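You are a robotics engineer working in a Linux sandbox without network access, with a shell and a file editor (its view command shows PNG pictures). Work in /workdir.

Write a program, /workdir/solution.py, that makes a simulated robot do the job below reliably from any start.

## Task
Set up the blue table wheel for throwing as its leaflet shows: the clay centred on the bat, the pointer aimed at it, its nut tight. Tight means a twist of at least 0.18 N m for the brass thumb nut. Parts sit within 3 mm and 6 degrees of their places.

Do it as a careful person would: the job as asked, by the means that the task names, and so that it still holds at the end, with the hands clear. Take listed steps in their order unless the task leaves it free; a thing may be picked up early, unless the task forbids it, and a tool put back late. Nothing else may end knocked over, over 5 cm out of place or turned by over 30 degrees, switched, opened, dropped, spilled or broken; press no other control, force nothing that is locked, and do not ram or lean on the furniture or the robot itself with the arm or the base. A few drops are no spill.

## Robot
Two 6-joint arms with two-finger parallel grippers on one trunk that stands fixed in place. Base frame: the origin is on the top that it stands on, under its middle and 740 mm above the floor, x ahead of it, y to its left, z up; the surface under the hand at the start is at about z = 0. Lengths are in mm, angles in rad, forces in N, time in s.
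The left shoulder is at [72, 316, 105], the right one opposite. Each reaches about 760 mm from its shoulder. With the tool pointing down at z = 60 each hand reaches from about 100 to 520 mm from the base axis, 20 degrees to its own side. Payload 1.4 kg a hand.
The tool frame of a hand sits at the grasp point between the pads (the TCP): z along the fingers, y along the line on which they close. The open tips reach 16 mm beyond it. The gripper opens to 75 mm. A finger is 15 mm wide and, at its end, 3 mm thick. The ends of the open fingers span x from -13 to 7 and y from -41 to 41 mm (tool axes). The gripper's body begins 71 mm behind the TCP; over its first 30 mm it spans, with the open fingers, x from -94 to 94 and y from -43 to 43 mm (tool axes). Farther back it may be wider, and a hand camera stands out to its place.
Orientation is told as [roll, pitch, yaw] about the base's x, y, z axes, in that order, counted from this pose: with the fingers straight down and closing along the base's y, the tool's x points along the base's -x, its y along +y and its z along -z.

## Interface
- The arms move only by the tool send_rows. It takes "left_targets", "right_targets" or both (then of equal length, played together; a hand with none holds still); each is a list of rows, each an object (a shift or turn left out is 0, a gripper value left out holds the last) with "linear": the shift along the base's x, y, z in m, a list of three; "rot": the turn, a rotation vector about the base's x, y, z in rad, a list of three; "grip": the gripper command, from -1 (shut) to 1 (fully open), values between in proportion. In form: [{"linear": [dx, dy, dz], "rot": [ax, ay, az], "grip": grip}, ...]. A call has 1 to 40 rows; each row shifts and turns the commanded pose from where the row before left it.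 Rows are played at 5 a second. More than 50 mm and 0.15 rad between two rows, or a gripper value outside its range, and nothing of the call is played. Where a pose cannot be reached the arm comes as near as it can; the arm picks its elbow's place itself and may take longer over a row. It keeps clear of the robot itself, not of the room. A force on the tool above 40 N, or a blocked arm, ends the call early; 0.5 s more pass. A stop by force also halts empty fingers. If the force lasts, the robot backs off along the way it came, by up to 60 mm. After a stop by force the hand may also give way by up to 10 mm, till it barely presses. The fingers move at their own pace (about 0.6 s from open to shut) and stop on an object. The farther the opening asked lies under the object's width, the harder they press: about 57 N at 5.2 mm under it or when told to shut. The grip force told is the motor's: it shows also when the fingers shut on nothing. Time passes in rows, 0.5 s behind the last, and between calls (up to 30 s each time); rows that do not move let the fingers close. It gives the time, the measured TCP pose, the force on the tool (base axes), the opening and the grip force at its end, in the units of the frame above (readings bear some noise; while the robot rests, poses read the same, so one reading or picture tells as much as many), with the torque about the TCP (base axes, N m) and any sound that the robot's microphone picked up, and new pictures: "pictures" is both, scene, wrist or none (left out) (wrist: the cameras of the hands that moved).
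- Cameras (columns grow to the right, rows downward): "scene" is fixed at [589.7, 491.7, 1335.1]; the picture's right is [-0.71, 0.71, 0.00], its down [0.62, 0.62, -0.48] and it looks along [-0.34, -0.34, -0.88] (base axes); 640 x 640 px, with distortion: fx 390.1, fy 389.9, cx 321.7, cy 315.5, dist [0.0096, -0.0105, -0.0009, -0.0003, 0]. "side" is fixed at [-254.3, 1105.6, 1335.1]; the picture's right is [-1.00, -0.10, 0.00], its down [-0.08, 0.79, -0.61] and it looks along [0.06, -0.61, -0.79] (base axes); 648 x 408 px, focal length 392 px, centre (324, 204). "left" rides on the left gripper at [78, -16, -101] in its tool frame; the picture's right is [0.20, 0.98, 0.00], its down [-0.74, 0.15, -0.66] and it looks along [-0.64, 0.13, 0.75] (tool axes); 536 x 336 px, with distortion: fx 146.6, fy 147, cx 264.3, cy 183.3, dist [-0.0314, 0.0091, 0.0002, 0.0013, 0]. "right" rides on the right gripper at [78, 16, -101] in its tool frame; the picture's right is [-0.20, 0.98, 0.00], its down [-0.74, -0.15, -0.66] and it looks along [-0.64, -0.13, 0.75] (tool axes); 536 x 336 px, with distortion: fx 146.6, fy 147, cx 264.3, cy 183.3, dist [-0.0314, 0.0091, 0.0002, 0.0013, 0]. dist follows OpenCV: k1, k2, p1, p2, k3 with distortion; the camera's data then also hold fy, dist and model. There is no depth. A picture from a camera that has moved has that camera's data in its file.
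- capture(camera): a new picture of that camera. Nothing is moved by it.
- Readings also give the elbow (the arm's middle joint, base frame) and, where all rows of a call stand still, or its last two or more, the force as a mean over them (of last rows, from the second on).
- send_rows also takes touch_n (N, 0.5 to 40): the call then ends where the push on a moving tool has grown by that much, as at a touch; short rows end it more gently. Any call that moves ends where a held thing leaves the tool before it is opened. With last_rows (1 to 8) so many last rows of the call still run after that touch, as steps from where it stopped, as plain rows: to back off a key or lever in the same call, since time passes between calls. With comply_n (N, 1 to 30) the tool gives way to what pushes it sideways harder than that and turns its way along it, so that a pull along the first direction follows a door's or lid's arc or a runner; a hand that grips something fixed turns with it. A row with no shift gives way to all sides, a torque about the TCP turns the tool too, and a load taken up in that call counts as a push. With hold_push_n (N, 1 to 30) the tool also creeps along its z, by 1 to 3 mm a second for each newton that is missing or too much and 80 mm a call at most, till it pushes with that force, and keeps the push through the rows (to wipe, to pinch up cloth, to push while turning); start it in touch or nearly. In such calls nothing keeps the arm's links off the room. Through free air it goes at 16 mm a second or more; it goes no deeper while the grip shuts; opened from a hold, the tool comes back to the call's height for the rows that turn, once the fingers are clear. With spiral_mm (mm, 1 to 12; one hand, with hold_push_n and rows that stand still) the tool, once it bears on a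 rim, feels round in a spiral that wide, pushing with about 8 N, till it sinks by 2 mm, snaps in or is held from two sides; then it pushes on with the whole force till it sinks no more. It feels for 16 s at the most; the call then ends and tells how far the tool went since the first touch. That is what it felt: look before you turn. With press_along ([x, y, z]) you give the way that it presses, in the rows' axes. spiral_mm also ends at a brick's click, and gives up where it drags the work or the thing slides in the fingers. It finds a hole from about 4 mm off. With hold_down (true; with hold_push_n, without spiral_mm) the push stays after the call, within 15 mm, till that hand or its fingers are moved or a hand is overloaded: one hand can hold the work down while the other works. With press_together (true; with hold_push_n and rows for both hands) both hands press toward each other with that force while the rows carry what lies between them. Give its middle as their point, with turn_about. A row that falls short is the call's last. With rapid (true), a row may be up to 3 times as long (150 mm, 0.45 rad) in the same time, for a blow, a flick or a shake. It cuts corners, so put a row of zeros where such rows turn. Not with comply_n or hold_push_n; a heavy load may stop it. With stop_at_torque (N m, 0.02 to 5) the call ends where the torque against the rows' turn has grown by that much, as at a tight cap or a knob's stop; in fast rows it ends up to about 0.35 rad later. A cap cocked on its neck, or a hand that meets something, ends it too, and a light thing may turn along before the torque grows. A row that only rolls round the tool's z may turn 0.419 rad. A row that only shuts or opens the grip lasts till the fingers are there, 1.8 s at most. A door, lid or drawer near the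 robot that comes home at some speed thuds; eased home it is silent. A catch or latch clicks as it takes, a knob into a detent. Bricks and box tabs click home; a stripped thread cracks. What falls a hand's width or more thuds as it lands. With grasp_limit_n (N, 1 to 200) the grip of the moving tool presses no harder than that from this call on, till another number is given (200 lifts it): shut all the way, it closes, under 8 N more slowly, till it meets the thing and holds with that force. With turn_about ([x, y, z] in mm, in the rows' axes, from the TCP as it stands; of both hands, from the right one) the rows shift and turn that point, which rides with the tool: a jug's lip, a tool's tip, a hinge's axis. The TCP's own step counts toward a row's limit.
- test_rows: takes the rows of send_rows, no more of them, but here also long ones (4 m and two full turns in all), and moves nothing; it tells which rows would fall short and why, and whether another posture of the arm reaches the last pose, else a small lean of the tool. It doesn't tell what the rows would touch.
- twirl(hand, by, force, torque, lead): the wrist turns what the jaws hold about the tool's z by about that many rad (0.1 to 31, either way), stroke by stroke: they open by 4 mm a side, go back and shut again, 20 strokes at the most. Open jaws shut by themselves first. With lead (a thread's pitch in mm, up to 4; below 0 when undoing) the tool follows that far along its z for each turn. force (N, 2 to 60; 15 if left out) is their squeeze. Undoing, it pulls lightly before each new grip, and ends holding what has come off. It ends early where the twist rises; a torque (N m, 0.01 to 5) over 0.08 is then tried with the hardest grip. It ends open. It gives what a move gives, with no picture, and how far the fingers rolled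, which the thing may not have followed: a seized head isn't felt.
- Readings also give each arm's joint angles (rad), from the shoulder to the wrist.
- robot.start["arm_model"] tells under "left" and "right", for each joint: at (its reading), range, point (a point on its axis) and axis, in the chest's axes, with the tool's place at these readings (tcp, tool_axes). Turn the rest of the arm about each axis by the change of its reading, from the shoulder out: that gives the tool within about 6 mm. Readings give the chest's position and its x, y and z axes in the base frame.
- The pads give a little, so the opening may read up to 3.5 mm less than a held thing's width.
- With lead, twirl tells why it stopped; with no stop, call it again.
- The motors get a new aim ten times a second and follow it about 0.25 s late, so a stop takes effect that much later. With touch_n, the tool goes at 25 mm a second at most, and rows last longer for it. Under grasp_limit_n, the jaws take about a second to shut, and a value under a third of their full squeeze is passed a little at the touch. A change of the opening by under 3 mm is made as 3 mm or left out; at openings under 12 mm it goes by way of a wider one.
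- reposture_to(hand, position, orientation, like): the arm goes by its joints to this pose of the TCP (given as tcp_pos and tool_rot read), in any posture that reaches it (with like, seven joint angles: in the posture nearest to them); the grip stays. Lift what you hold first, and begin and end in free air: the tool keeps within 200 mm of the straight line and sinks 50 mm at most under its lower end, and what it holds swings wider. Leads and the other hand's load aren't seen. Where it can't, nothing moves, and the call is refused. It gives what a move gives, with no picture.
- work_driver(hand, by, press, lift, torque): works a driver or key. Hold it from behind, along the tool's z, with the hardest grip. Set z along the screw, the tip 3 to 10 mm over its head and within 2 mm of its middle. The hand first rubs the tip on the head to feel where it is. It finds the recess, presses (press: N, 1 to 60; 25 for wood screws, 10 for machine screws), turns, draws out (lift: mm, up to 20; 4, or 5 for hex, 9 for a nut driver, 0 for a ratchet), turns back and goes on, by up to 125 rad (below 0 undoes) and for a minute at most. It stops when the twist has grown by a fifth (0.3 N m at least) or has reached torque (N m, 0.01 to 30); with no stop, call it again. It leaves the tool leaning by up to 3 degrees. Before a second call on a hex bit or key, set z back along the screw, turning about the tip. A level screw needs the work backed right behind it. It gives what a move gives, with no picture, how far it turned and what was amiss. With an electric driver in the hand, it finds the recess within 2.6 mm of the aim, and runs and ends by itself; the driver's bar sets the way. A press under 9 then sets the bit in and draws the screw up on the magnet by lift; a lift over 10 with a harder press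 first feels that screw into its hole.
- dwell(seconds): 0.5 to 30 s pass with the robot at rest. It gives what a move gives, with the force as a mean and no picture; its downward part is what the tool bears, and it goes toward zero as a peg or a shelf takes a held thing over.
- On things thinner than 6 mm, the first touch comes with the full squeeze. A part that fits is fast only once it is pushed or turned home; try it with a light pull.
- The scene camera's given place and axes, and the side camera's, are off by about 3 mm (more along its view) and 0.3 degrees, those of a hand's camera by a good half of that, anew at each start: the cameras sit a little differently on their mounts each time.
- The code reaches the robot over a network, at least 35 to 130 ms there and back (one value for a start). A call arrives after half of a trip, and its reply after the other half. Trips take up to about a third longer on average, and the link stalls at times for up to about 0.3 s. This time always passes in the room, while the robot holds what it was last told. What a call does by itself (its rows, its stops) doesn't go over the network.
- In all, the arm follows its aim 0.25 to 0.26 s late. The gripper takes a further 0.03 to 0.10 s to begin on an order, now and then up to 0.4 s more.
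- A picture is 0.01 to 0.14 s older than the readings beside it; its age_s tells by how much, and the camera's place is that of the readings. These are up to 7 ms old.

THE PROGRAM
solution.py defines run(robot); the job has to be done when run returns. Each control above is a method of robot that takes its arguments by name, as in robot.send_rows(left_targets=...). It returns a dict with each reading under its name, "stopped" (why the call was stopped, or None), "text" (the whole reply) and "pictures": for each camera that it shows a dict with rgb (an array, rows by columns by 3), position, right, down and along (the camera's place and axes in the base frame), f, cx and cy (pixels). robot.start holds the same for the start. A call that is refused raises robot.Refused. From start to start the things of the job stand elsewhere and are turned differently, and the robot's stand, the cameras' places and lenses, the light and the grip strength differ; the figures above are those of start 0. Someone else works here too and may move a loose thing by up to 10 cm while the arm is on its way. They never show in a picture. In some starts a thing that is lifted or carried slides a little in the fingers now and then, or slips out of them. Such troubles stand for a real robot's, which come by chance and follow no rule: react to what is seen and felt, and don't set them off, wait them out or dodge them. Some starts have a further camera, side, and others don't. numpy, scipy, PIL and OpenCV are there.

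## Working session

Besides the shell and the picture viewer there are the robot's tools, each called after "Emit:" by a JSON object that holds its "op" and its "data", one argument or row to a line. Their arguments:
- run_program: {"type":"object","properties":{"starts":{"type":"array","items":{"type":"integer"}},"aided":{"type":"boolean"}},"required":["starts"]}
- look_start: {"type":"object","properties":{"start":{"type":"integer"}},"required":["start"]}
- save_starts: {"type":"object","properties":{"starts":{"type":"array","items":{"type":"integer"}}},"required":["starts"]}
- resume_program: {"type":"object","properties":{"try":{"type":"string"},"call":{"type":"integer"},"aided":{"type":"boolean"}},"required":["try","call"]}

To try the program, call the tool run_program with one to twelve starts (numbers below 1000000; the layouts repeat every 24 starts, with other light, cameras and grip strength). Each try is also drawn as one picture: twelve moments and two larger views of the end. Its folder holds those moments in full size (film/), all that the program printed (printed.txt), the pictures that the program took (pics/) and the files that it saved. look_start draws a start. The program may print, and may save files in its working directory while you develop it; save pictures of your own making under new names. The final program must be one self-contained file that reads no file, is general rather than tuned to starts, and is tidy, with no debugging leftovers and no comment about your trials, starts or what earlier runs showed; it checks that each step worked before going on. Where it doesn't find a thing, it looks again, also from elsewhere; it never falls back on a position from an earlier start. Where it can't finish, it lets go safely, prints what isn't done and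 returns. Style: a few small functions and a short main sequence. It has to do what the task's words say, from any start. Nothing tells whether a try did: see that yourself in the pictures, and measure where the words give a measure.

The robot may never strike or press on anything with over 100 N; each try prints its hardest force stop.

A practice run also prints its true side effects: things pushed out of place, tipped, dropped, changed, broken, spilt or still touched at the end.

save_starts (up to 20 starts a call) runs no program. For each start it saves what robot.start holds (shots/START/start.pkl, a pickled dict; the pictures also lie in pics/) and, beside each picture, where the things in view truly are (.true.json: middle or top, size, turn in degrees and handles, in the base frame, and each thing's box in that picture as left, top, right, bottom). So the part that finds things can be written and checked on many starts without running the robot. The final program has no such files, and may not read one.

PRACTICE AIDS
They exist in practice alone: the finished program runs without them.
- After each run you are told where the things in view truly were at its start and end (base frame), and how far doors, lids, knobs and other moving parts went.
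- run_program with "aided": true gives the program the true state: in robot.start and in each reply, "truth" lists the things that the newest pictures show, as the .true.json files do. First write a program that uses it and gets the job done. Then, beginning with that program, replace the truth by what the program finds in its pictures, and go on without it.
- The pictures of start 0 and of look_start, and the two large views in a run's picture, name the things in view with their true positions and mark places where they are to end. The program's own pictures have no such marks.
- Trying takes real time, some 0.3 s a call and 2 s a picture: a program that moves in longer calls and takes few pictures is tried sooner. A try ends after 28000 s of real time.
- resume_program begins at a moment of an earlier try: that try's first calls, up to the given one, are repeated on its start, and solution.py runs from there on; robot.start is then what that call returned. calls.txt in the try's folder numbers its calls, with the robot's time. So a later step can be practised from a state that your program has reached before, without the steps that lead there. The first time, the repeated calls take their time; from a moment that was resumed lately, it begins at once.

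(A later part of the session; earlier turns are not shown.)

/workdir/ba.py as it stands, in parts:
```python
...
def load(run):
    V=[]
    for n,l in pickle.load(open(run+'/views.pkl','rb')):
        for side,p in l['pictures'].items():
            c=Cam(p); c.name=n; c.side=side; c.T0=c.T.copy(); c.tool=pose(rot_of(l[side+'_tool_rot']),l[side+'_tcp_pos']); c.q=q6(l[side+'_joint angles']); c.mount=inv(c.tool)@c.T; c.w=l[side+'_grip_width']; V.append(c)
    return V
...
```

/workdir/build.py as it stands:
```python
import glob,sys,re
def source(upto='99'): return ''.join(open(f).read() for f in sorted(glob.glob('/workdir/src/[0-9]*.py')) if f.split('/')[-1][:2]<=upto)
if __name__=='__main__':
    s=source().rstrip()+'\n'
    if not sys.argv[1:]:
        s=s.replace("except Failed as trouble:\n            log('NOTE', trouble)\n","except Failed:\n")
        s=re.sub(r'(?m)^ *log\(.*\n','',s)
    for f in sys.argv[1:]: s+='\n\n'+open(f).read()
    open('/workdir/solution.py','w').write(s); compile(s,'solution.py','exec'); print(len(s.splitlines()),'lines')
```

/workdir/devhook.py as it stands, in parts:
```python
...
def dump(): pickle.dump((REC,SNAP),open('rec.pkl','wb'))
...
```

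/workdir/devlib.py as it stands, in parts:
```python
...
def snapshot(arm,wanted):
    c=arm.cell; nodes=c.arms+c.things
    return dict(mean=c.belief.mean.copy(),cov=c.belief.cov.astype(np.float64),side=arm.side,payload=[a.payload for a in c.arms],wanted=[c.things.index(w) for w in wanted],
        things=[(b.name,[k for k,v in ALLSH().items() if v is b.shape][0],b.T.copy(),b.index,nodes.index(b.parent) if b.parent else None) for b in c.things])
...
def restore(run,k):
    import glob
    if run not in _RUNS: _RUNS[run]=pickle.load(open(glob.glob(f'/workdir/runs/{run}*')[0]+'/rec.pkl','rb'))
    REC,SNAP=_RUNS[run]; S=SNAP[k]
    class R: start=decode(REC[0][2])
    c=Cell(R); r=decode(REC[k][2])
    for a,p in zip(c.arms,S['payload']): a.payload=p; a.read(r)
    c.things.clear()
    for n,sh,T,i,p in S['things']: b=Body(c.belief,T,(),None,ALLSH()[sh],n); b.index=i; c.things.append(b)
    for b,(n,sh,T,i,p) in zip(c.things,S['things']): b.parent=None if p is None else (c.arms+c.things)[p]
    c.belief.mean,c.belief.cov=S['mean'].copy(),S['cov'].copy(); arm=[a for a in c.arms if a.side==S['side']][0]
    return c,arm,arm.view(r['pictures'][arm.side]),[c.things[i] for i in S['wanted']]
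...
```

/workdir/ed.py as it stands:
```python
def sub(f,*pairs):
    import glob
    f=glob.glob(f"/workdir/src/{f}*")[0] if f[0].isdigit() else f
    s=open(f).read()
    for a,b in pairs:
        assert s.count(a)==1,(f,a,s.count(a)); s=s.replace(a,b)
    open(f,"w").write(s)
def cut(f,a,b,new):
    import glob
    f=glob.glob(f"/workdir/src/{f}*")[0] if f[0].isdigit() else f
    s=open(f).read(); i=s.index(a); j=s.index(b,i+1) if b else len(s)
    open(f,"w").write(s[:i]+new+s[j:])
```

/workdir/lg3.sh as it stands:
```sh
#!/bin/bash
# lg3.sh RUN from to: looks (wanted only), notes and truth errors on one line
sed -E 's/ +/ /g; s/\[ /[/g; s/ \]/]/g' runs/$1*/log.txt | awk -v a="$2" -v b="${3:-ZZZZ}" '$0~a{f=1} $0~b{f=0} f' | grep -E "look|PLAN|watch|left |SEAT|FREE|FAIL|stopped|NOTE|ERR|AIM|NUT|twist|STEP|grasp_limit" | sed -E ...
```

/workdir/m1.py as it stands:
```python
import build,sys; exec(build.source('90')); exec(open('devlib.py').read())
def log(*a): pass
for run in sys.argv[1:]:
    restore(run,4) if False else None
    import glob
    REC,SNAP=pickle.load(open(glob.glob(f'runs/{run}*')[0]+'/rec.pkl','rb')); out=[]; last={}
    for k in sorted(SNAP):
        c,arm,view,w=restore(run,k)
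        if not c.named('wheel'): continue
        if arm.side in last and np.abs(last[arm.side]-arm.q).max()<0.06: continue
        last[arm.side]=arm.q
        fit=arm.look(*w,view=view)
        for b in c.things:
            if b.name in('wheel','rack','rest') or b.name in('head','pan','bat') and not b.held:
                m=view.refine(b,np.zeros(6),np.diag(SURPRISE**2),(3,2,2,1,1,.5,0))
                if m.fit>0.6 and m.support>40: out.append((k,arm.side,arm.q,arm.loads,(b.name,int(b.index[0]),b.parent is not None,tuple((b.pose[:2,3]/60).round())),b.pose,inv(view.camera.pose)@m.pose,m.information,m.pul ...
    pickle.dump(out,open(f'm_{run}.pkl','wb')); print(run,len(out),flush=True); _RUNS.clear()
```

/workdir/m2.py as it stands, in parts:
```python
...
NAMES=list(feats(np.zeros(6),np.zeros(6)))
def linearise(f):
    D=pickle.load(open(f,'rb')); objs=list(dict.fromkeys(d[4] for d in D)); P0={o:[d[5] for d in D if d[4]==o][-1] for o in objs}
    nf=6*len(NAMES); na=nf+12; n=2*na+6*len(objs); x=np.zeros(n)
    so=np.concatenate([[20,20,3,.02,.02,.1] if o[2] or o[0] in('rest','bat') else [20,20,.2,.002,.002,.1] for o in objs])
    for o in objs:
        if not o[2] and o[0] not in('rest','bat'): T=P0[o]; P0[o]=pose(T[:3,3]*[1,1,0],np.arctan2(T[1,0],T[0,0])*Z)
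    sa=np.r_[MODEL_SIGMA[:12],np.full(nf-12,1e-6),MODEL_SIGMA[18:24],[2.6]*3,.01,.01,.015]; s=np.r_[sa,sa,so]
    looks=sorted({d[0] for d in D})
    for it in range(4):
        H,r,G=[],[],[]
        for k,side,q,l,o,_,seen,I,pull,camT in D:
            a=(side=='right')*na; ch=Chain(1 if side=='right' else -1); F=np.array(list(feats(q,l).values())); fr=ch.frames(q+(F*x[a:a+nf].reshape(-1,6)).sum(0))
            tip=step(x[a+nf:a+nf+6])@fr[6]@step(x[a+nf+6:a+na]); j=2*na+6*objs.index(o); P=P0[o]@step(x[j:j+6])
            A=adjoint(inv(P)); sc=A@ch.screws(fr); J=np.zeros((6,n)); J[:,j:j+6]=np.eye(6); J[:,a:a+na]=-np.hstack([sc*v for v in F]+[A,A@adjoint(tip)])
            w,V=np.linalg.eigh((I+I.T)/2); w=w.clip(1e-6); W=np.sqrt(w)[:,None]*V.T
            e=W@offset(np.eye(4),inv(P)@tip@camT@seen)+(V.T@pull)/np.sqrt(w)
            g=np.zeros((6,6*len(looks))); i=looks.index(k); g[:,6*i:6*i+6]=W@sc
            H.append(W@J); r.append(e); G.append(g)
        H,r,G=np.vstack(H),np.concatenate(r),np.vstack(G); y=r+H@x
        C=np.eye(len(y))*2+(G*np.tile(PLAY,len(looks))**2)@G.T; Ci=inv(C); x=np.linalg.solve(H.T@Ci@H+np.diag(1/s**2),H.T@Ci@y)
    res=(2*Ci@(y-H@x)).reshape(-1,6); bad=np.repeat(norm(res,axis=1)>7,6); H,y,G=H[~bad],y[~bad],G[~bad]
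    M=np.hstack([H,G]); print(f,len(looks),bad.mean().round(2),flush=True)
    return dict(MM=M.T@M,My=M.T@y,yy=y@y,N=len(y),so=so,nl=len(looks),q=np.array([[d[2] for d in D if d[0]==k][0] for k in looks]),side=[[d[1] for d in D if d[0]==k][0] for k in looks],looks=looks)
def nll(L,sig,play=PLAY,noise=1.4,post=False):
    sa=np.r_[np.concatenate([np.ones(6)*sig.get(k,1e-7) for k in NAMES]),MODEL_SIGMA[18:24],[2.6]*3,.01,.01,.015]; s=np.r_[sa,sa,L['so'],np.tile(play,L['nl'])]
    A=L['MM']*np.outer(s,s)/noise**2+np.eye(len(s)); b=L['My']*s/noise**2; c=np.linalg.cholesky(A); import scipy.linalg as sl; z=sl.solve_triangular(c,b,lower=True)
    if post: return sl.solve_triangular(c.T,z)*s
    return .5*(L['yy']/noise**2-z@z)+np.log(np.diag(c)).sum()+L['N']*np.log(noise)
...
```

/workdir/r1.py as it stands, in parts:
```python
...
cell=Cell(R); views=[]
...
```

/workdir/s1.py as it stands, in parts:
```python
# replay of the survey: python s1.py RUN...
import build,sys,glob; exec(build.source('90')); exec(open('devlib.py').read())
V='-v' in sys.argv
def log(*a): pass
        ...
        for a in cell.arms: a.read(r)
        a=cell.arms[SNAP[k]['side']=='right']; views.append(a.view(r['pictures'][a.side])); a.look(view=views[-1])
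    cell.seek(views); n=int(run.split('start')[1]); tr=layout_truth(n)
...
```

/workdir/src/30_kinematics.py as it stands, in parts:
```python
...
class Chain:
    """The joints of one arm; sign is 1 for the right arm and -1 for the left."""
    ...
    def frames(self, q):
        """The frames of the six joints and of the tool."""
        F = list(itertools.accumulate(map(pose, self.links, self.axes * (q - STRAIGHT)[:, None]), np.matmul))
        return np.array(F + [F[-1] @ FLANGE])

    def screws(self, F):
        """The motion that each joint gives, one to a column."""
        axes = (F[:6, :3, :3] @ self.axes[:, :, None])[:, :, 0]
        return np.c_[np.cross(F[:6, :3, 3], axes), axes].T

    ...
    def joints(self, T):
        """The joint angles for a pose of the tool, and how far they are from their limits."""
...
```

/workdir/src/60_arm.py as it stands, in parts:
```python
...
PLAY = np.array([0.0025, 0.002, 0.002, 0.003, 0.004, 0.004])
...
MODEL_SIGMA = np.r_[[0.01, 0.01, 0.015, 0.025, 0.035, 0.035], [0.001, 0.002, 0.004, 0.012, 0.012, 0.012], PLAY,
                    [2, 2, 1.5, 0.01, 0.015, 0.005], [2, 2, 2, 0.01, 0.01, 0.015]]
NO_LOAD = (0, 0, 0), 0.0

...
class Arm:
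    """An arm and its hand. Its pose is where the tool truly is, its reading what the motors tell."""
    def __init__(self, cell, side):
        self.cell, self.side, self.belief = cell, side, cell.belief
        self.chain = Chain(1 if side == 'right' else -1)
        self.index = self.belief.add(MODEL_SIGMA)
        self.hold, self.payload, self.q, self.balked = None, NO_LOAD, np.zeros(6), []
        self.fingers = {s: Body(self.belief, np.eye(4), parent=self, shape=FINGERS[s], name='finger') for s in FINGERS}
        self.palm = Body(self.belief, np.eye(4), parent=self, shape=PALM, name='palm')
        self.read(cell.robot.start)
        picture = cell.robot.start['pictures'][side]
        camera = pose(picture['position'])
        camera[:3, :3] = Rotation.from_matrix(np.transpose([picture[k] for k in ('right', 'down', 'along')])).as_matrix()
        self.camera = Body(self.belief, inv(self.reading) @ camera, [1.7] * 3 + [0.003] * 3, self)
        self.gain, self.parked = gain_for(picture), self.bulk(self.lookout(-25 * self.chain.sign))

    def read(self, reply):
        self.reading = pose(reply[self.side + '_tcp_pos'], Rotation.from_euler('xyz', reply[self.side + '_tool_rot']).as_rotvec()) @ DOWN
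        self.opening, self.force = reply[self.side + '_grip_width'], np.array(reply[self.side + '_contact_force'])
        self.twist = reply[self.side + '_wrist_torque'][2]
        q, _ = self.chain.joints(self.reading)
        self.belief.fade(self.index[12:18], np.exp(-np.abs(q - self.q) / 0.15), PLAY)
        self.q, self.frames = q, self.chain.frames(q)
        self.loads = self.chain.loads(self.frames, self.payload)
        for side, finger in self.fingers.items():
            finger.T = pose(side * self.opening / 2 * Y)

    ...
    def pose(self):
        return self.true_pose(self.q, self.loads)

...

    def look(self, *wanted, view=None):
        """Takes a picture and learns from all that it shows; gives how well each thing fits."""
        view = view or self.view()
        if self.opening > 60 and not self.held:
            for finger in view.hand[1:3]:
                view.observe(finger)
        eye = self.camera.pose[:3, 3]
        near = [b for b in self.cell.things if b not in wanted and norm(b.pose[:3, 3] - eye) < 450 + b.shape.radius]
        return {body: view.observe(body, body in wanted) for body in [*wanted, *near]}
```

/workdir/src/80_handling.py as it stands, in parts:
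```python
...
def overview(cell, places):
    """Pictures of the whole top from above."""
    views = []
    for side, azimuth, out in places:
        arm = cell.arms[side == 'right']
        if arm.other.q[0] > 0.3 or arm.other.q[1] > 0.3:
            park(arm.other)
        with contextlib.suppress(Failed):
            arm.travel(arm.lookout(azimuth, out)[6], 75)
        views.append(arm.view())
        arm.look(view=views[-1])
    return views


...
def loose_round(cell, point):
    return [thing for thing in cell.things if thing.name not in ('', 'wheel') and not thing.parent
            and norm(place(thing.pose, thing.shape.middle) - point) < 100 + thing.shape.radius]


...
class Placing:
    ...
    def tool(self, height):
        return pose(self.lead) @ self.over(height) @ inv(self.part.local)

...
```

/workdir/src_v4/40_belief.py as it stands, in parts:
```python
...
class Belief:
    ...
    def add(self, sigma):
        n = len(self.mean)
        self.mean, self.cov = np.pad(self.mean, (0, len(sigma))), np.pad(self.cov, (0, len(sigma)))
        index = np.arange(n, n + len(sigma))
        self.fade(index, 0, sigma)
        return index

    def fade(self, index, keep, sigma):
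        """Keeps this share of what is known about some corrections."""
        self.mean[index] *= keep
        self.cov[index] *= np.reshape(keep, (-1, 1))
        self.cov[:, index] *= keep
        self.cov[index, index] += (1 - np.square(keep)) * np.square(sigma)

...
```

View /workdir/v/l.png

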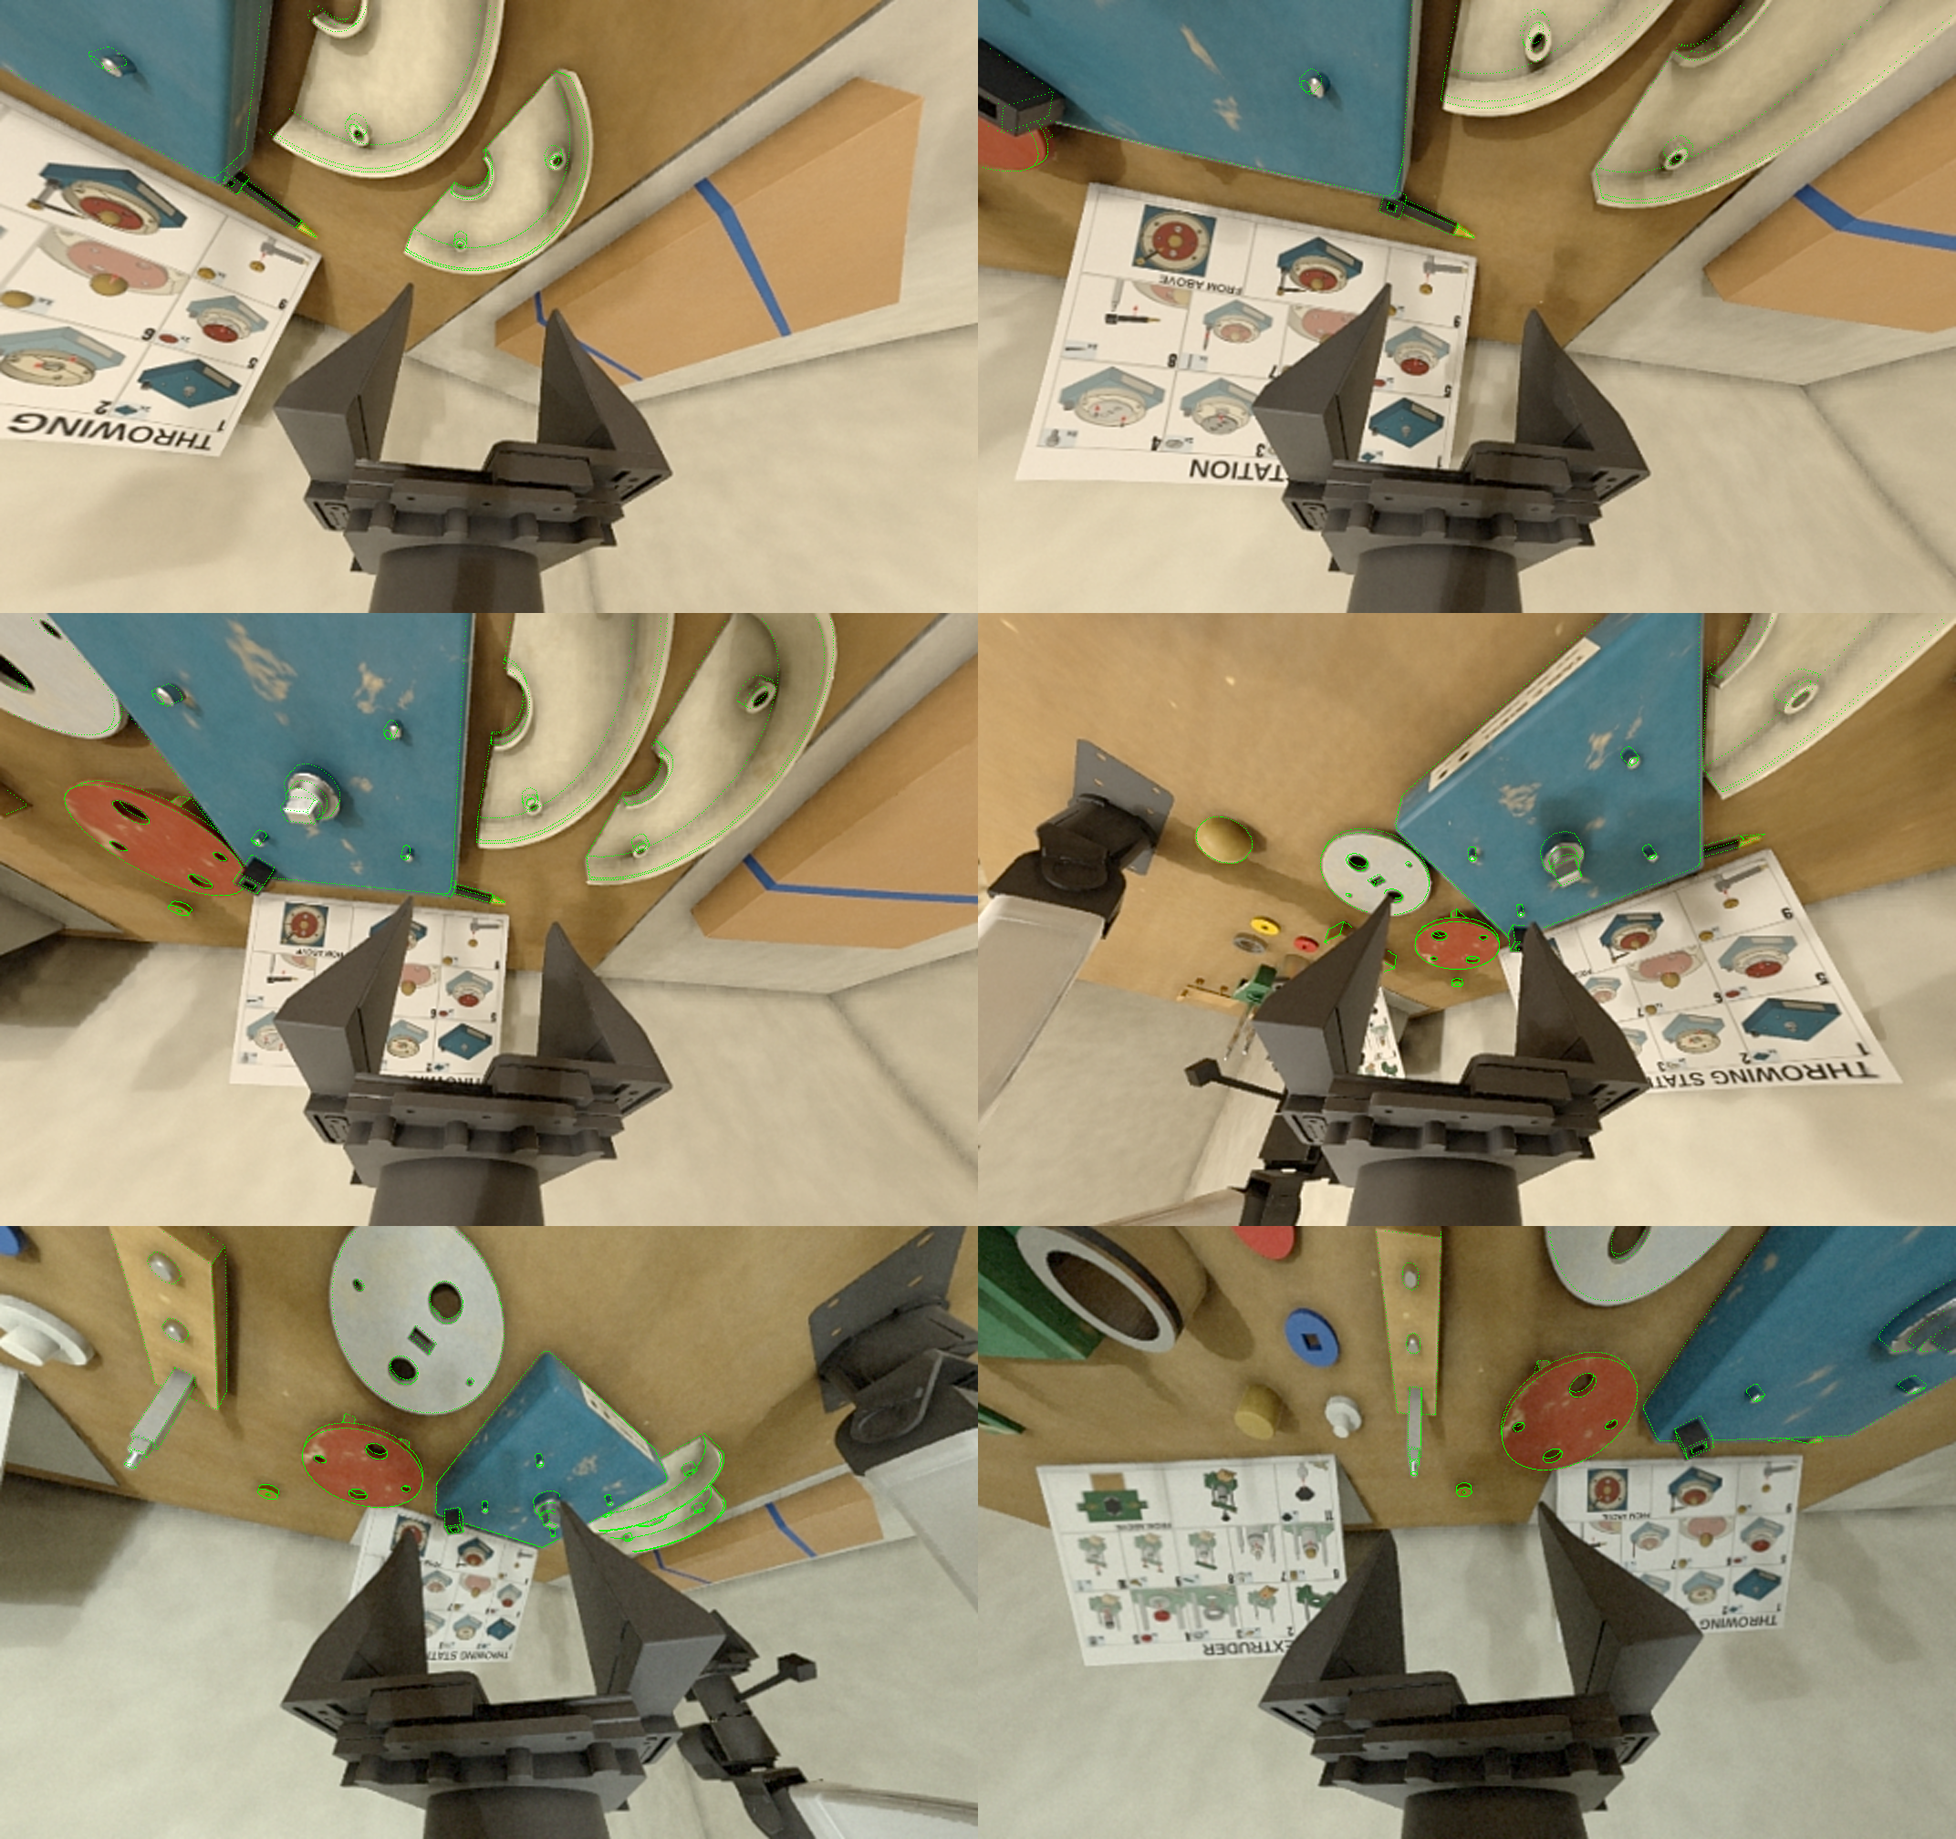

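```bash
cd /workdir && python s1.py 035_start92 035_start77 035_start96 | sed 's/np.float64//g' & cd /workdir && python - <<'E'
from ed import *
sub('m2.py',("    sa=np.r_[MODEL_SIGMA[:12],","""    for i,o in enumerate(objs):
        if o[0]=='wheel': P0[o]=pose((380,round((P0[o][1,3]-30)/100)*100+30,0)); so[6*i:6*i+6]=[.3,.3,.1,.001,.001,.002]
    sa=np.r_[2*MODEL_SIGMA[:12],"""),
("MODEL_SIGMA[18:24],[2.6]*3,.01,.01,.015]; s=np.r_[sa,sa,L['so']","sig.get('foot',MODEL_SIGMA[18:24]),sig.get('tip',[2.6]*3+[.01,.01,.015])]; s=np.r_[sa,sa,L['so']"))
E
cd /workdir; python m2.py | tail -11; cat > m3.py <<'E'
from m2 import *
Ls=pickle.load(open('mL.pkl','rb')); na=6*len(NAMES)+12
def un(p): p=np.exp(p); return dict(sig=dict(off=p[:6],sag=p[6:12],foot=p[18:24],tip=p[24:30],lin=p[30:36]),play=p[12:18],noise=p[36])
p=np.log(np.r_[MODEL_SIGMA,[.004]*6,1.2]); f=lambda p:sum(nll(L,**un(p)) for L in Ls); best=f(p); print(best)
for it in range(2):
    for i in range(37):
        for d in (.45,-.45):
            ok=False
            for _ in range(3):
                q=p.copy(); q[i]+=d; v=f(q)
                if v<best-.2: p,best,ok=q,v,True
                else: break
            if ok: break
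    print(best); print((np.exp(p[:36])*np.r_[np.full(18,1000),np.tile([1,1,1,1000,1000,1000],2),np.full(6,1000)]).reshape(6,6).round(1),np.exp(p[36]),flush=True)
for L in Ls:
    x=nll(L,**un(p),post=True)
    for a in (0,na): print((x[a:a+6]*1000).round(),(x[a+6:a+12]*1000).round(1),(x[a+12:a+18]*1000).round(),(x[a+na-12:a+na]*np.tile([1,1,1,1000,1000,1000],2)).round())
E
OMP_NUM_THREADS=1 timeout 560 python m3.py
```

```text
play.5                                   [-83. -77. -32. -74. -94. -27.]
play1.5                                  [107.  98.  81.  99. 101.  70.]
noise1                                   [-12.  41. -88. -73.  42.  89.]
{'lin': 0.005}                           [-5. -5. -4. -4. -3. -7.]
{'lin': 0.015}                           [1. 2. 1. 4. 6. 0.]
{'lin': 0.01, 'sq': 0.005}               [  1.   3. -18.   3.   8.  -1.]
{'sin': 0.01, 'cos': 0.01}               [  0.   2. -16.   3.   6.  -2.]
{'sin2': 0.004, 'cos2': 0.004}           [ -5.   0. -12.   2.   4.  -2.]
{'sgn': 0.005}                           [-2.  0. -0.  0.  1. -0.]
{'off': array([0.02, 0.02, 0.03, 0.05, 0 [ 4.  5. -9.  3.  5.  5.]
{'sag': array([0.  , 0.  , 0.01, 0.02, 0 [3. 4. 4. 4. 4. 4.]
12231.097499479927
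11551.806246743614
[[10.  10.   3.9 39.2 22.3 35. ]
 [ 1.   1.3  1.   7.7  7.7 18.8]
 [ 2.5  0.5  0.5  1.2  1.6  1.6]
 [ 7.7  3.1  3.7  2.6 15.   3.2]
 [ 3.1  1.3  2.   2.6  2.6 15. ]
 [ 2.6  4.   6.3  4.   1.6  1. ]] 1.2
11536.957421003164
[[ 4.1  6.4  6.1 39.2 22.3 35. ]
 [ 1.   1.3  0.3  7.7 12.  18.8]
 [ 2.5  0.5  0.5  1.2  1.   1.6]
 [ 7.7  3.1  3.7  2.6 15.   3.2]
 [ 3.1  1.3  2.   2.6  2.6 15. ]
 [ 2.6  2.6  6.3  4.   1.6  1. ]] 1.2
[ -2.  -3.   2. -32.  -0. -68.] [ 0.   1.2  0.1  5.   7.4 14.9] [ 2.  2.  5.  2. -2.  1.] [ -6.  -5.   2.  -0. -10.   1.  -0.  -0.  -1.  -3.   3.  21.]
[ 0. -1. -0.  9. 11. -3.] [ 0.   0.  -0.  -0.7  0.4 -0. ] [ 0.  0. -2. -1. -0.  0.] [ 0. -0.  1. -0. -5.  0. -0. -0. -0.  0.  0. -0.]
[ 4.  8. -7. -5. 34. 19.] [  0.    1.4  -0.    9.1   5.2 -16.8] [ 3. -0.  8.  6. -0.  1.] [ -1.  -1.   1.  -2. -17.  -3.   2.   1.  -3.  -0.   0.  -7.]
[ -1.  -1.   0. -19.   1. -34.] [ 0.   1.3  0.1  5.5  7.6 -0.8] [-0. -1.  4.  5. -0. -0.] [ -3.   2.  -2.   3. -16.  -0.  -3.   0.  -1.  -1.  -2.  -6.]
[  1.  14. -14. 120.  37.  18.] [  0.    1.2  -0.1   8.9  12.5 -23.1] [ 4. -3.  4.  3.  0.  0.] [ 25.  -4.  -8.   7. -17.  -2.   5.  -0.  -3.   2.   4.   5.]
[  1.  -5.   2. -58.  15. -25.] [ 0.   1.2  0.2  5.5 10.3 -5. ] [ 2.  2.  5.  1. -0.  1.] [-12.   1.   3.   0. -11.   0.  -4.  -2.   2.   3.  -2.  -4.]
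[ -4.  -9.   0.  42. -24. -49.] [ 0.   1.5  0.1 10.4 19.6  0.8] [3. 1. 6. 7. 1. 2.] [12. -0. -2.  3. -7.  2.  3.  1. -1. -0. -1. 18.]
[ -1.  -3.   6. -33.  -1.  23.] [  0.    1.    0.1   5.1  12.2 -10.5] [ 0.  0.  4.  3. -0.  0.] [ -5.  -2.   0.  -2. -10.  -1.  -3.  -0.  -0.   0.  -2.  -2.]
[ -1.  -3.   6. -23.  -6. -24.] [ 0.   1.8  0.1  2.7  6.6 -3.8] [ 3. -2.  5.  1.  0. -0.] [ -1.   0.  -2.   1. -23.   1.   1.  -1.  -1.  -1.   3. -10.]
[ -8.   2.   5.  12. -44.  29.] [ 0.   1.1  0.1  4.7 11.4  0. ] [-2.  0.  3.  1. -1. -0.] [  6.  -4.  -5.  -2. -22.  -5.  -3.   0.  -0.  -1.  -1.   2.]
[ 1.  2.  2. -5.  2. 60.] [  0.    1.5   0.1  10.5  10.7 -23.1] [ 1.  1.  9.  6. -0.  1.] [  3.   3.  -1.   1. -21.  -1.  -0.  -1.  -2.  -5.  -0.   3.]
[ 4. -8. -1. 18. 39. 13.] [ 0.   0.9 -0.   6.2  1.3  0.3] [4. 1. 3. 2. 0. 0.] [  4.   2.   0.  -1. -11.   3.   3.   2.   0.  -5.   0.  -7.]
```

```bash
cd /workdir && (python m1.py 032_start86 032_start84 > /dev/null 2>&1 & python m1.py 032_start85 032_start87; wait) && cat > m5.py <<'E'
from m2 import *
import scipy.linalg as sl
fs=sorted(glob.glob('m_0*.pkl')); Ls=[linearise(f) for f in fs]; na=6*len(NAMES)+12
for L,f in zip(Ls,fs): L['n']=int(f.split('start')[1][:-4])%24
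pickle.dump(Ls,open('mL.pkl','wb'))
def nl2(L,p,mu,ref,post=False):
    noise=p[36]; sa=np.r_[p[:12],p[30:36],np.full(na-30,1e-7),p[18:30]]; s=np.r_[sa,sa,L['so'],np.tile(p[12:18],L['nl'])]; MM=L['MM'].copy(); My=L['My'].copy(); m=np.zeros(len(s))
    for a,sg in ((0,-1),(na,1)):
        ch=Chain(sg); q=ch.joints(tool((190,527,130) if ref==2 and sg<0 and L['n'] in(0,9,10,11,14) else (400,-300*sg,130),0,0))[0]; F=ch.frames(q); S=ch.screws(F); J=-(S[:3]+np.cross(S[3:].T,F[6][:3,3]).T)*(ref>0)
        f=slice(a+na-12,a+na-9); MM[a:a+6]+=J.T@MM[f]; MM[:,a:a+6]+=MM[:,f]@J; My[a:a+6]+=J.T@My[f]; m[a:a+12]=mu[:12]; m[a+na-12:a+na]=mu[12:]
    yy=L['yy']-2*m@My+m@MM@m; My=My-MM@m
    A=MM*np.outer(s,s)/noise**2+np.eye(len(s)); c=np.linalg.cholesky(A); z=sl.solve_triangular(c,My*s/noise**2,lower=True)
    if post: x=m+sl.solve_triangular(c.T,z)*s; return np.array([np.r_[x[a:a+12],x[a+na-12:a+na]] for a in (0,na)])
    return .5*(yy/noise**2-z@z)+np.log(np.diag(c)).sum()+L['N']*np.log(noise)
U=np.r_[np.full(18,1000),np.tile([1,1,1,1000,1000,1000],2),np.full(6,1000),1]
p=np.array([4,6,6,40,25,35, 1,1.3,1,8,12,15, 2.5,.5,.5,1.2,1.2,1.6, 3,3,3,3,15,3, 3,1.5,2,3,3,15]+[.001]*6+[1.2])/U; mu=np.zeros(24)
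for ref in (0,1,2): print(ref,np.array([nl2(L,p,mu,ref) for L in Ls]).round())
f=lambda p:sum(nl2(L,p,mu,1) for L in Ls)
for it in range(3):
    for _ in range(3): mu=np.vstack([nl2(L,p,mu,1,True) for L in Ls]).mean(0)*np.array([0,1,1,0,0,0, 0,1,1,1,1,1, 1,0,1,0,1,0, 0,0,0,0,0,0])
    best=f(p)
    for i in range(30):
        for d in (1.5,1/1.5):
            q=p.copy(); q[i]*=d; v=f(q)
            if v<best-.2: p,best=q,v; break
    print(best,'\n',(p*U)[:30].reshape(5,6).round(1),'\nmu',(mu*U[6:30]).round(1),flush=True)
print((np.vstack([nl2(L,p,mu,1,True) for L in Ls])*U[6:30]).round().astype(int))
E
OMP_NUM_THREADS=1 timeout 400 python m5.py
```

```text
m_035_start111.pkl 106 0.01
m_035_start77.pkl 97 0.01
m_035_start90.pkl 97 0.03
m_035_start92.pkl 96 0.01
m_035_start96.pkl 100 0.02
m_035_start97.pkl 84 0.01
0 [2319. 1935. 1931. 1828. 1875. 1920.]
1 [2317. 1935. 1888. 1819. 1874. 1921.]
2 [2317. 1935. 1888. 1819. 1875. 1921.]
11657.79655407301 
 [[ 6.   9.   9.  40.  25.  35. ]
 [ 1.   0.9  0.7  5.3  8.  22.5]
 [ 2.5  0.8  0.8  1.8  1.2  2.4]
 [ 2.   2.   3.   3.  10.   2. ]
 [ 3.   1.   2.   2.   2.  15. ]] 
mu [  0.    2.2  -0.7   0.    0.   -0.    0.    0.7   1.    4.3  14.5 -12.6   2.2  -0.   -1.8   0.  -15.4  -0.   -0.    0.   -0.   -0.   -0.    0. ]
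11634.921518001123 
 [[ 6.   9.   6.  40.  25.  35. ]
 [ 1.   0.6  0.4  3.6  5.3 22.5]
 [ 2.5  0.8  0.5  1.8  1.2  2.4]
 [ 1.3  1.3  3.   3.   6.7  1.3]
 [ 3.   1.   2.   2.   2.  10. ]] 
mu [  0.    2.1  -2.3   0.    0.   -0.    0.    0.8   1.2   4.   13.4 -19.9   2.3  -0.   -1.5   0.  -15.2  -0.   -0.    0.   -0.   -0.    0.    0. ]
11624.093085018922 
 [[ 6.   9.   6.  40.  25.  35. ]
 [ 1.   0.4  0.3  2.4  3.6 22.5]
 [ 2.5  0.8  0.5  1.8  1.2  2.4]
 [ 0.9  0.9  3.   3.   4.4  0.9]
 [ 3.   1.   2.   2.   2.  10. ]] 
mu [  0.    2.1  -2.1   0.    0.   -0.    0.    0.8   1.2   4.   13.6 -21.7   2.4  -0.   -1.5   0.  -15.4  -0.   -0.    0.   -0.   -0.    0.    0. ]
[[ -5  -2   2 -34  -1 -75   0   1   1   4  14   9   2  -1   0   0 -11   0   0   0  -1  -3   3  14]
 [ -2  -3  -2  -2   5   3   0   1   1   4  14 -22   3   0   1   1 -15   0  -1   0  -2   0   0   0]
 [  8  13  -7  -5  34  26   0   1   1   4  10 -36   3   1  -2  -3 -18   0   2   2  -3   0   0   0]
 [ -1  -2  -2 -16   2 -36   0   1   1   2  13 -22   2   0  -2   3 -16   0  -3   0  -1  -1  -2  -4]
 [  5  22 -18 118  38  19   0   0   1   7  15 -41   2  -1  -6   6 -18   0   5   0  -3   2   4   5]
 [  3  -3   1 -60  16 -26   0   1   1   4  12 -15   2  -1   1   2 -11   0  -4  -2   2   3  -2  -4]
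 [ -3  -4  -5  45 -24 -59   0   1   1   5  19 -14   2   0   2   2  -9   0   2   1  -1   0  -1   7]
 [ -1  -4   4 -33  -1  26   0   1   1   3  14 -20   2  -1  -1  -1 -11   0  -3   0   0   0  -2  -4]
 [ -2   3   5 -27  -6 -17   0   1   1   2  12 -20   3   0  -4   1 -24   0   1   0  -1  -1   2  -3]
 [-13   1   0  13 -43  30   0   1   1   4  14 -22   2   0  -5  -2 -19   0  -3   0   0  -1  -2   0]
 [  1   6   2  -5   2  60   0   1   1   7  14 -39   4   0  -4   1 -22   0  -1   0  -2  -4   0   4]
 [ 10  -6  -5  18  38  12   0   1   1   5  13 -21   2   0   3   0 -12   0   2   1   0  -2  -1  -5]]Traceback (most recent call last):
  File "/workdir/m1.py", line 16, in <module>
    if m.fit>0.6 and m.support>40: out.append((k,arm.side,arm.q,arm.loads,(b.name,int(b.index[0]),b.parent is not None,tuple((b.pose[:2,3]/60).round())),b.pose,inv(view.camera.pose)@m.pose,m.information,m.pull,arm.camera.T))
                                                                                      ~~~~~~~^^^
IndexError: index 0 is out of bounds for axis 0 with size 0
```

```bash
cd /workdir && cat > e2.py <<'E'
from ed import *
cut('60',"PLAY = ","NO_LOAD = ",'''PLAY = np.array([0.003, 0.0016, 0.0016, 0.003, 0.003, 0.0035])
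# Joint offsets, sag for each N m, play, and the shift and turn of the arm's foot and of its tool.
MODEL_MEAN = np.r_[[0] * 6, [0, 0.0008, 0.0012, 0.004, 0.013, -0.015], [0] * 6, [2, 0, -1.5, 0, -0.015, 0], [0] * 6]
MODEL_SIGMA = np.r_[[0.008, 0.01, 0.012, 0.045, 0.035, 0.04], [0.001, 0.0008, 0.0012, 0.005, 0.007, 0.015], PLAY,
                    [2, 2, 3, 0.005, 0.008, 0.003], [2, 2, 2, 0.006, 0.006, 0.012]]
''')
sub('60',("""        self.read(cell.robot.start)
""","""        self.read(cell.robot.start)
        self.assume_errors()
"""),
("""    def read(self, reply):""",'''    def assume_errors(self):
        """The joints' offsets turn the tool by some degrees, but shift it only a little where it starts."""
        screws, A = self.chain.screws(self.frames), np.eye(30)
        A[18:21, :6] = np.cross(self.reading[:3, 3], screws[3:].T).T - screws[:3]
        self.belief.mean[self.index] = MODEL_MEAN
        self.belief.cov[np.ix_(self.index, self.index)] = A * MODEL_SIGMA ** 2 @ A.T

    def read(self, reply):'''),
("""    def look(self, *wanted, view=None):""",'''    def snapshot(self, *wanted):
        """Looks, and gives the view for later use; it keeps the joints' present play to itself."""
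        view = self.view()
        self.look(*wanted, view=view)
        self.index = np.r_[self.index[:12], self.belief.add(PLAY), self.index[18:]]
        return view

    def look(self, *wanted, view=None):'''))
sub('80',("""        views.append(arm.view())
        arm.look(view=views[-1])
""","""        views.append(arm.snapshot())
"""),("""            views.append(arm.view())
            arm.look(*loose_round(cell, point), view=views[-1])
""","""            views.append(arm.snapshot(*loose_round(cell, point)))
"""))
E
python e2.py; grep -n "before" src/80_handling.py
```

```text
150:        views, before = [], (cell.belief.mean.copy(), cell.belief.cov.copy())
158:        cell.belief.mean, cell.belief.cov = before
```

```bash
cd /workdir && cat > e3.py <<'E'
from ed import *
sub('60',("""        self.index = np.r_[self.index[:12], self.belief.add(PLAY), self.index[18:]]
""","""        self.index = np.r_[self.index[:12], next(self.plays), self.index[18:]]
        self.belief.fade(self.index[12:18], 0, PLAY)
"""),("""        self.index = self.belief.add(MODEL_SIGMA)
""","""        self.index = self.belief.add(MODEL_SIGMA)
        self.plays = itertools.cycle([self.belief.add(PLAY) for _ in range(5)] + [self.index[12:18]])
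"""))
sub('devlib.py',("side=arm.side,payload","side=arm.side,idx=[(a.index,a.camera.index) for a in c.arms],payload"),
("    c.things.clear()\n","    for a,(i,j) in zip(c.arms,S.get('idx') or [(np.arange(o,o+30),np.arange(o+30,o+36)) for o in (0,36)]): a.index,a.camera.index=i,j\n    c.things.clear()\n"))
sub('s1.py',("views.append(a.view(r['pictures'][a.side])); a.look(view=views[-1])","views.append(Arm.view(a,r['pictures'][a.side])); a.view=lambda:views[-1]; a.snapshot()"))
E
python e3.py; (python s1.py 035_start92 035_start77 035_start96 032_start84 032_start85 032_start86| sed 's/np.float64//g' > s1.out &) ; python s1.py 035_start90 -v | sed 's/np.float64//g' | tail -33; python s1.py 035_start97 035_start111 032_start87 032_start90 032_start91| sed 's/np.float64//g'; sleep 10; cat s1.out
```

```text
finger 4 0.98 44 mah 1.7 [ 1.5 -0.5 -2.1  0.  -0.  -0. ] arms [(3.4), (3.4)]
finger 5 0.99 45 mah 0.7 [ 0.   0.1 -0.3 -0.1  0.   0. ] arms [(3.4), (3.4)]
finger 5 0.84 39 mah 1.1 [ 0.1 -0.  -0.2  0.   0.  -0. ] arms [(3.4), (3.4)]
wheel 3 0.88 297 mah 2.9 [ -3.3 -12.1  14.7  -6.8  -3.3  -1.3] arms [(15.5), (3.4)]
wheel 2 0.87 317 mah 1.4 [-9.6  2.7 -0.7 -0.2  0.3  0. ] arms [(15.5), (3.4)]
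wheel 4 0.83 189 mah 1.8 [-10.5 -18.2 -19.   -1.8   3.5  -1.7] arms [(15.2), (6.4)]
wheel 1 0.89 177 mah 4.1 [ 7.2 -2.7 -1.2  0.3 -0.8  0. ] arms [(15.7), (6.6)]
wheel 5 0.77 201 mah 1.3 [ 0.7  0.3  4.3  0.4 -0.2 -0.1] arms [(15.8), (6.9)]
head 4 0.91 225 mah 1.0 [-0.6 -0.8 -0.7 -0.   0.1  1.4] arms [(15.8), (6.8)]
head 3 0.91 128 mah 0.8 [-0.8 -0.3 -0.3  0.  -0.   0.1] arms [(15.7), (6.7)]
head 5 0.99 90 mah 1.3 [-0.6 -1.  -0.3  0.   0.   0. ] arms [(15.7), (6.8)]
pan 2 0.87 320 mah 1.6 [-3.6 -2.6 -0.9 -0.   0.1 -2.5] arms [(15.7), (6.8)]
pan 0 0.9 278 mah 2.3 [-3.3 -0.8 -1.8 -0.3  0.4  0.2] arms [(15.5), (6.8)]
pan 1 0.89 203 mah 1.5 [-0.4  0.4  0.1  0.   0.  -0.2] arms [(15.3), (6.7)]
pan 3 0.84 239 mah 3.9 [ 2.5  2.6 -3.4  0.2 -0.5  0.1] arms [(15.0), (6.6)]
pan 0 0.85 325 mah 0.9 [-4.6 -9.9 -0.4 -0.1 -0.2 11.7] arms [(15.0), (6.6)]
pan 2 0.82 369 mah 1.8 [ 0.5  0.9 -0.3  0.   0.1 -0.2] arms [(15.0), (6.6)]
pan 1 0.78 282 mah 3.3 [ 0.3  0.6 -1.8 -0.3  0.2 -0.2] arms [(14.6), (6.5)]
bat 5 0.72 137 mah 0.6 [ 1.7  1.1 -0.3  0.  -0.  -0.4] arms [(14.6), (6.4)]
bat 4 0.79 122 mah 0.7 [ 0.5  0.2 -0.2  0.  -0.   0. ] arms [(14.6), (6.4)]
bat 3 0.76 77 mah 1.2 [ 0.3  0.   0.2 -0.  -0.1  0. ] arms [(14.6), (6.5)]
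bat 2 0.82 163 mah 1.5 [-0.2 -0.2  0.7 -0.  -0.1  0. ] arms [(14.7), (6.4)]
rack 5 0.91 138 mah 0.3 [ 1.7  1.9 -0.1  0.   0.   3.8] arms [(14.7), (6.4)]
rack 4 0.86 174 mah 1.4 [ 0.5  0.3 -0.4  0.1 -0.   0.2] arms [(14.8), (6.6)]
pointer 1 0.87 73 mah 0.8 [ 0.9  4.3 -0.1  0.   0.  -3.3] arms [(14.8), (6.6)]
pointer 0 0.86 76 mah 3.5 [ 0.9 -0.7  1.4 -0.2  0.1  0.2] arms [(14.4), (6.6)]
pointer 2 0.92 37 mah 2.6 [ 0.  -0.3  0.2 -0.  -0.  -0. ] arms [(14.3), (6.5)]
ball 3 0.84 29 mah 0.9 [ 2.3  1.9 -0.1  0.  -0.   0.6] arms [(14.3), (6.5)]
nut 5 0.79 13 mah 0.6 [-2.   0.6 -0.1  0.   0.   0. ] arms [(14.3), (6.5)]
nut 4 0.76 16 mah 1.0 [ 0.1  0.5 -0.1  0.   0.   1. ] arms [(14.4), (6.6)]
nut 3 0.72 9 mah 0.5 [ 0.  -0.   0.  -0.  -0.  -0.2] arms [(14.4), (6.6)]
nut 2 0.68 16 mah 0.6 [-0.2  0.  -0.   0.   0.  -0.3] arms [(14.3), (6.6)]
035_start90 [] [(14.3), (6.6)] whee[2 0] head[ 0 -2] pan[3 1] pan[5 2] bat[ 1 -3] rack[ 0 -3] poin[ 2 -2] ball[-1 -3] nut[ 1 -4]
035_start97 [] [(4.5), (4.5)] whee[ 1 -1] head[ 0 -2] pan[ 2 -2] pan[3 0] bat[ 0 -3] rack[0 0] poin[ 2 -4] ball[-2 -2] nut[-1 -4]
035_start111 [] [(5.1), (3.3)] whee[-1 -2] head[-2 -2] pan[-2  0] pan[-1  0] bat[-2 -2] rack[0 0] poin[-1 -2] ball[-2 -2] nut[-2 -3]
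032_start87 [] [(5.1), (3.2)] whee[-2  0] head[-2 -1] pan[-4  1] pan[-4  1] bat[-2  0] rack[0 0] poin[-2  1] ball[-1 -1] nut[ 0 -1]
032_start90 ['head', 'bat', 'rack', 'ball'] [(14.9), (3.4)] whee[63 -1] pan[ 6 16] pan[5 1] poin[-134   10] nut[-71 544]
032_start91 [] [(5.3), (9.9)] whee[2 2] head[2 1] pan[1 2] pan[1 1] bat[2 1] rack[2 1] poin[1 1] ball[2 2] nut[2 1]
```

```bash
cd /workdir && cat s1.out; for d in runs/03[25]_*; do echo $d; r=$(basename $d); ./lg3.sh $r "STEP clay" "STEP post" | grep -B1 -E "left \[|FREE|PLAN" | grep -E "PLAN|left \[|FREE|ERR" | sed -E 's/.*ERR.*(ball \[[^]]*\]).*/\1/; s/(PLAN ball \w+).*/\n\1/; s/(\[[^ ]+ [^ ]+ [^] ]+)[^]]*\]/\1]/' | tr '\n' ' ' | sed 's/PLAN/\n/g'; echo; done
```

```text
035_start92 [] [(7.5), (4.2)] whee[ 1 -3] head[ 0 -5] pan[-1 -2] pan[-2 -1] bat[ 0 -4] rack[ 0 -4] poin[ 0 -3] ball[ 0 -3] nut[ 1 -4]
035_start77 [] [(3.9), (3.9)] whee[2 0] head[ 2 -3] pan[0 0] pan[0 1] bat[ 2 -1] rack[ 2 -2] poin[1 1] ball[ 2 -4] nut[ 2 -1]
035_start96 [] [(4.1), (6.1)] whee[ 0 -3] head[-1 -4] pan[ 0 -3] pan[ 0 -2] bat[-1 -4] rack[-2 -5] poin[ 0 -4] ball[-2 -7] nut[-1 -5]
032_start84 [] [(7.2), (3.2)] whee[ 1 -2] head[ 1 -3] pan[ 1 -1] pan[1 0] bat[ 1 -3] rack[0 0] poin[ 2 -2] ball[ 0 -3] nut[ 1 -2]
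032_start85 [] [(5.2), (3.6)] whee[ 1 -3] head[-1 -5] pan[ 0 -2] pan[ 1 -1] bat[ 0 -5] rack[ 0 -4] poin[ 1 -3] ball[-2 -3] nut[ 0 -5]
032_start86 [] [(4.2), (6.7)] whee[-1 -3] head[-1 -4] pan[-1 -2] pan[ 0 -2] bat[-2 -4] rack[-2 -3] poin[ 1 -3] ball[-2 -4] nut[-3 -5]
runs/032_start77
 
 ball left ball [0.9 -0.3 -0.5]  left [-0.36 -0.15 0.23] ball [-0. -0.4 -0.7]  FREE [-1.14 -0.21 -0.93] 
runs/032_start84
 
 ball left ball [-0.1 -0.1 -0.2]  left [-0.19 -0.23 -0.68] ball [-0.5 0.2 -0.5]  FREE [-0.34 0.33 -0.99] 
runs/032_start85
 
 ball left ball [0.4 -0.3 0.1]  left [0.61 0.17 1.72] ball [0.6 -0.7 0.3]  FREE [0.22 0.09 -0.08] 
runs/032_start86
 
 ball left ball [1. 0.4 0.1]  left [0.3 0.02 -0.06] ball [1.1 0.2 -0.1]  FREE [0.57 -0.15 -0.22] 
runs/032_start87
 
 ball left ball [0.1 -0.6 0.5]  left [-0.14 0.49 -0.07] ball [0.3 -0.6 0.3]  FREE [0.29 0.46 -0.22] 
runs/032_start90

runs/032_start91
 
 ball left ball [-0.3 -0.5 0.1]  left [0.59 -0.54 1.6] ball [-1.2 -1.3 0.5]  FREE [0.49 -0.44 -0.02] 
runs/032_start92
 
 ball left ball [0.4 0.1 0.]  left [-0.64 -0.62 0.54] ball [0.1 -0.1 -0.2]  FREE [-0.79 -0.44 -0.72] 
runs/035_start111
 
 ball left ball [-0.8 0.2 0.5]  left [1.24 0.93 0.02] ball [-0.2 -1.1 0.2]  FREE [1.86 0.89 -0.24]  
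 ball left ball [-1.1 -1. 0.2]  left [0.67 -0.22 0.73] ball [-0.2 -0.9 0.5]  FREE [1.78 0. 0.]  
 ball left ball [-0.6 -0.6 0.3]  left [0.22 0.1 0.77] ball [-0.5 -0.5 0.4]  FREE [1.42 0.41 -0.08] 
runs/035_start77
 
 ball left ball [0. -0.9 0.]  left [-1.88 -0.35 -0.2] ball [-0.5 -0.6 -0.7]  FREE [-2.19 0.07 -0.9]  
 ball left ball [0.2 -0.4 -0.5]  left [-0.04 0.04 0.2] ball [0.5 -0. -0.4]  FREE [0.04 0.61 -0.69] 
runs/035_start90
 
 ball left  
 ball left  
 ball left ball [-4.4 0.8 1.5]  left [1.26 -0.49 1.37] ball [0.1 2. -0.1]  FREE [5.4 0.78 -0.18]  
 ball left ball [0.7 0.2 0.2]  left [-1.85 -0.76 -0.31] ball [0.8 0.8 0.1]  FREE [-0.28 -0.31 -0.45] 
runs/035_start92
 
 ball left ball [0.9 0.4 0.6]  left [-1.93 0.18 0.15] ball [0.4 -0.2 -0.6]  FREE [-2.11 -0.24 -1.12]  
 ball left ball [0.5 0.4 0.3]  left [0.48 -1.33 -0.13] ball [0.3 0.6 -0.4]  FREE [0.2 -0.63 -0.83] 
runs/035_start96
 
 ball left  
 ball left  
 ball left ball [0.3 0.7 -0.3]  left [-0.07 -0.19 -0.53] ball [0.9 0.3 0.1]  FREE [0.44 -0.61 -0.12] 
runs/035_start97
 
 ball left ball [-0.2 0.4 -0.1]  left [0.74 -0.45 1.5] ball [-0.1 -0.1 0.4]  FREE [-0.25 0.12 0.01] 
```

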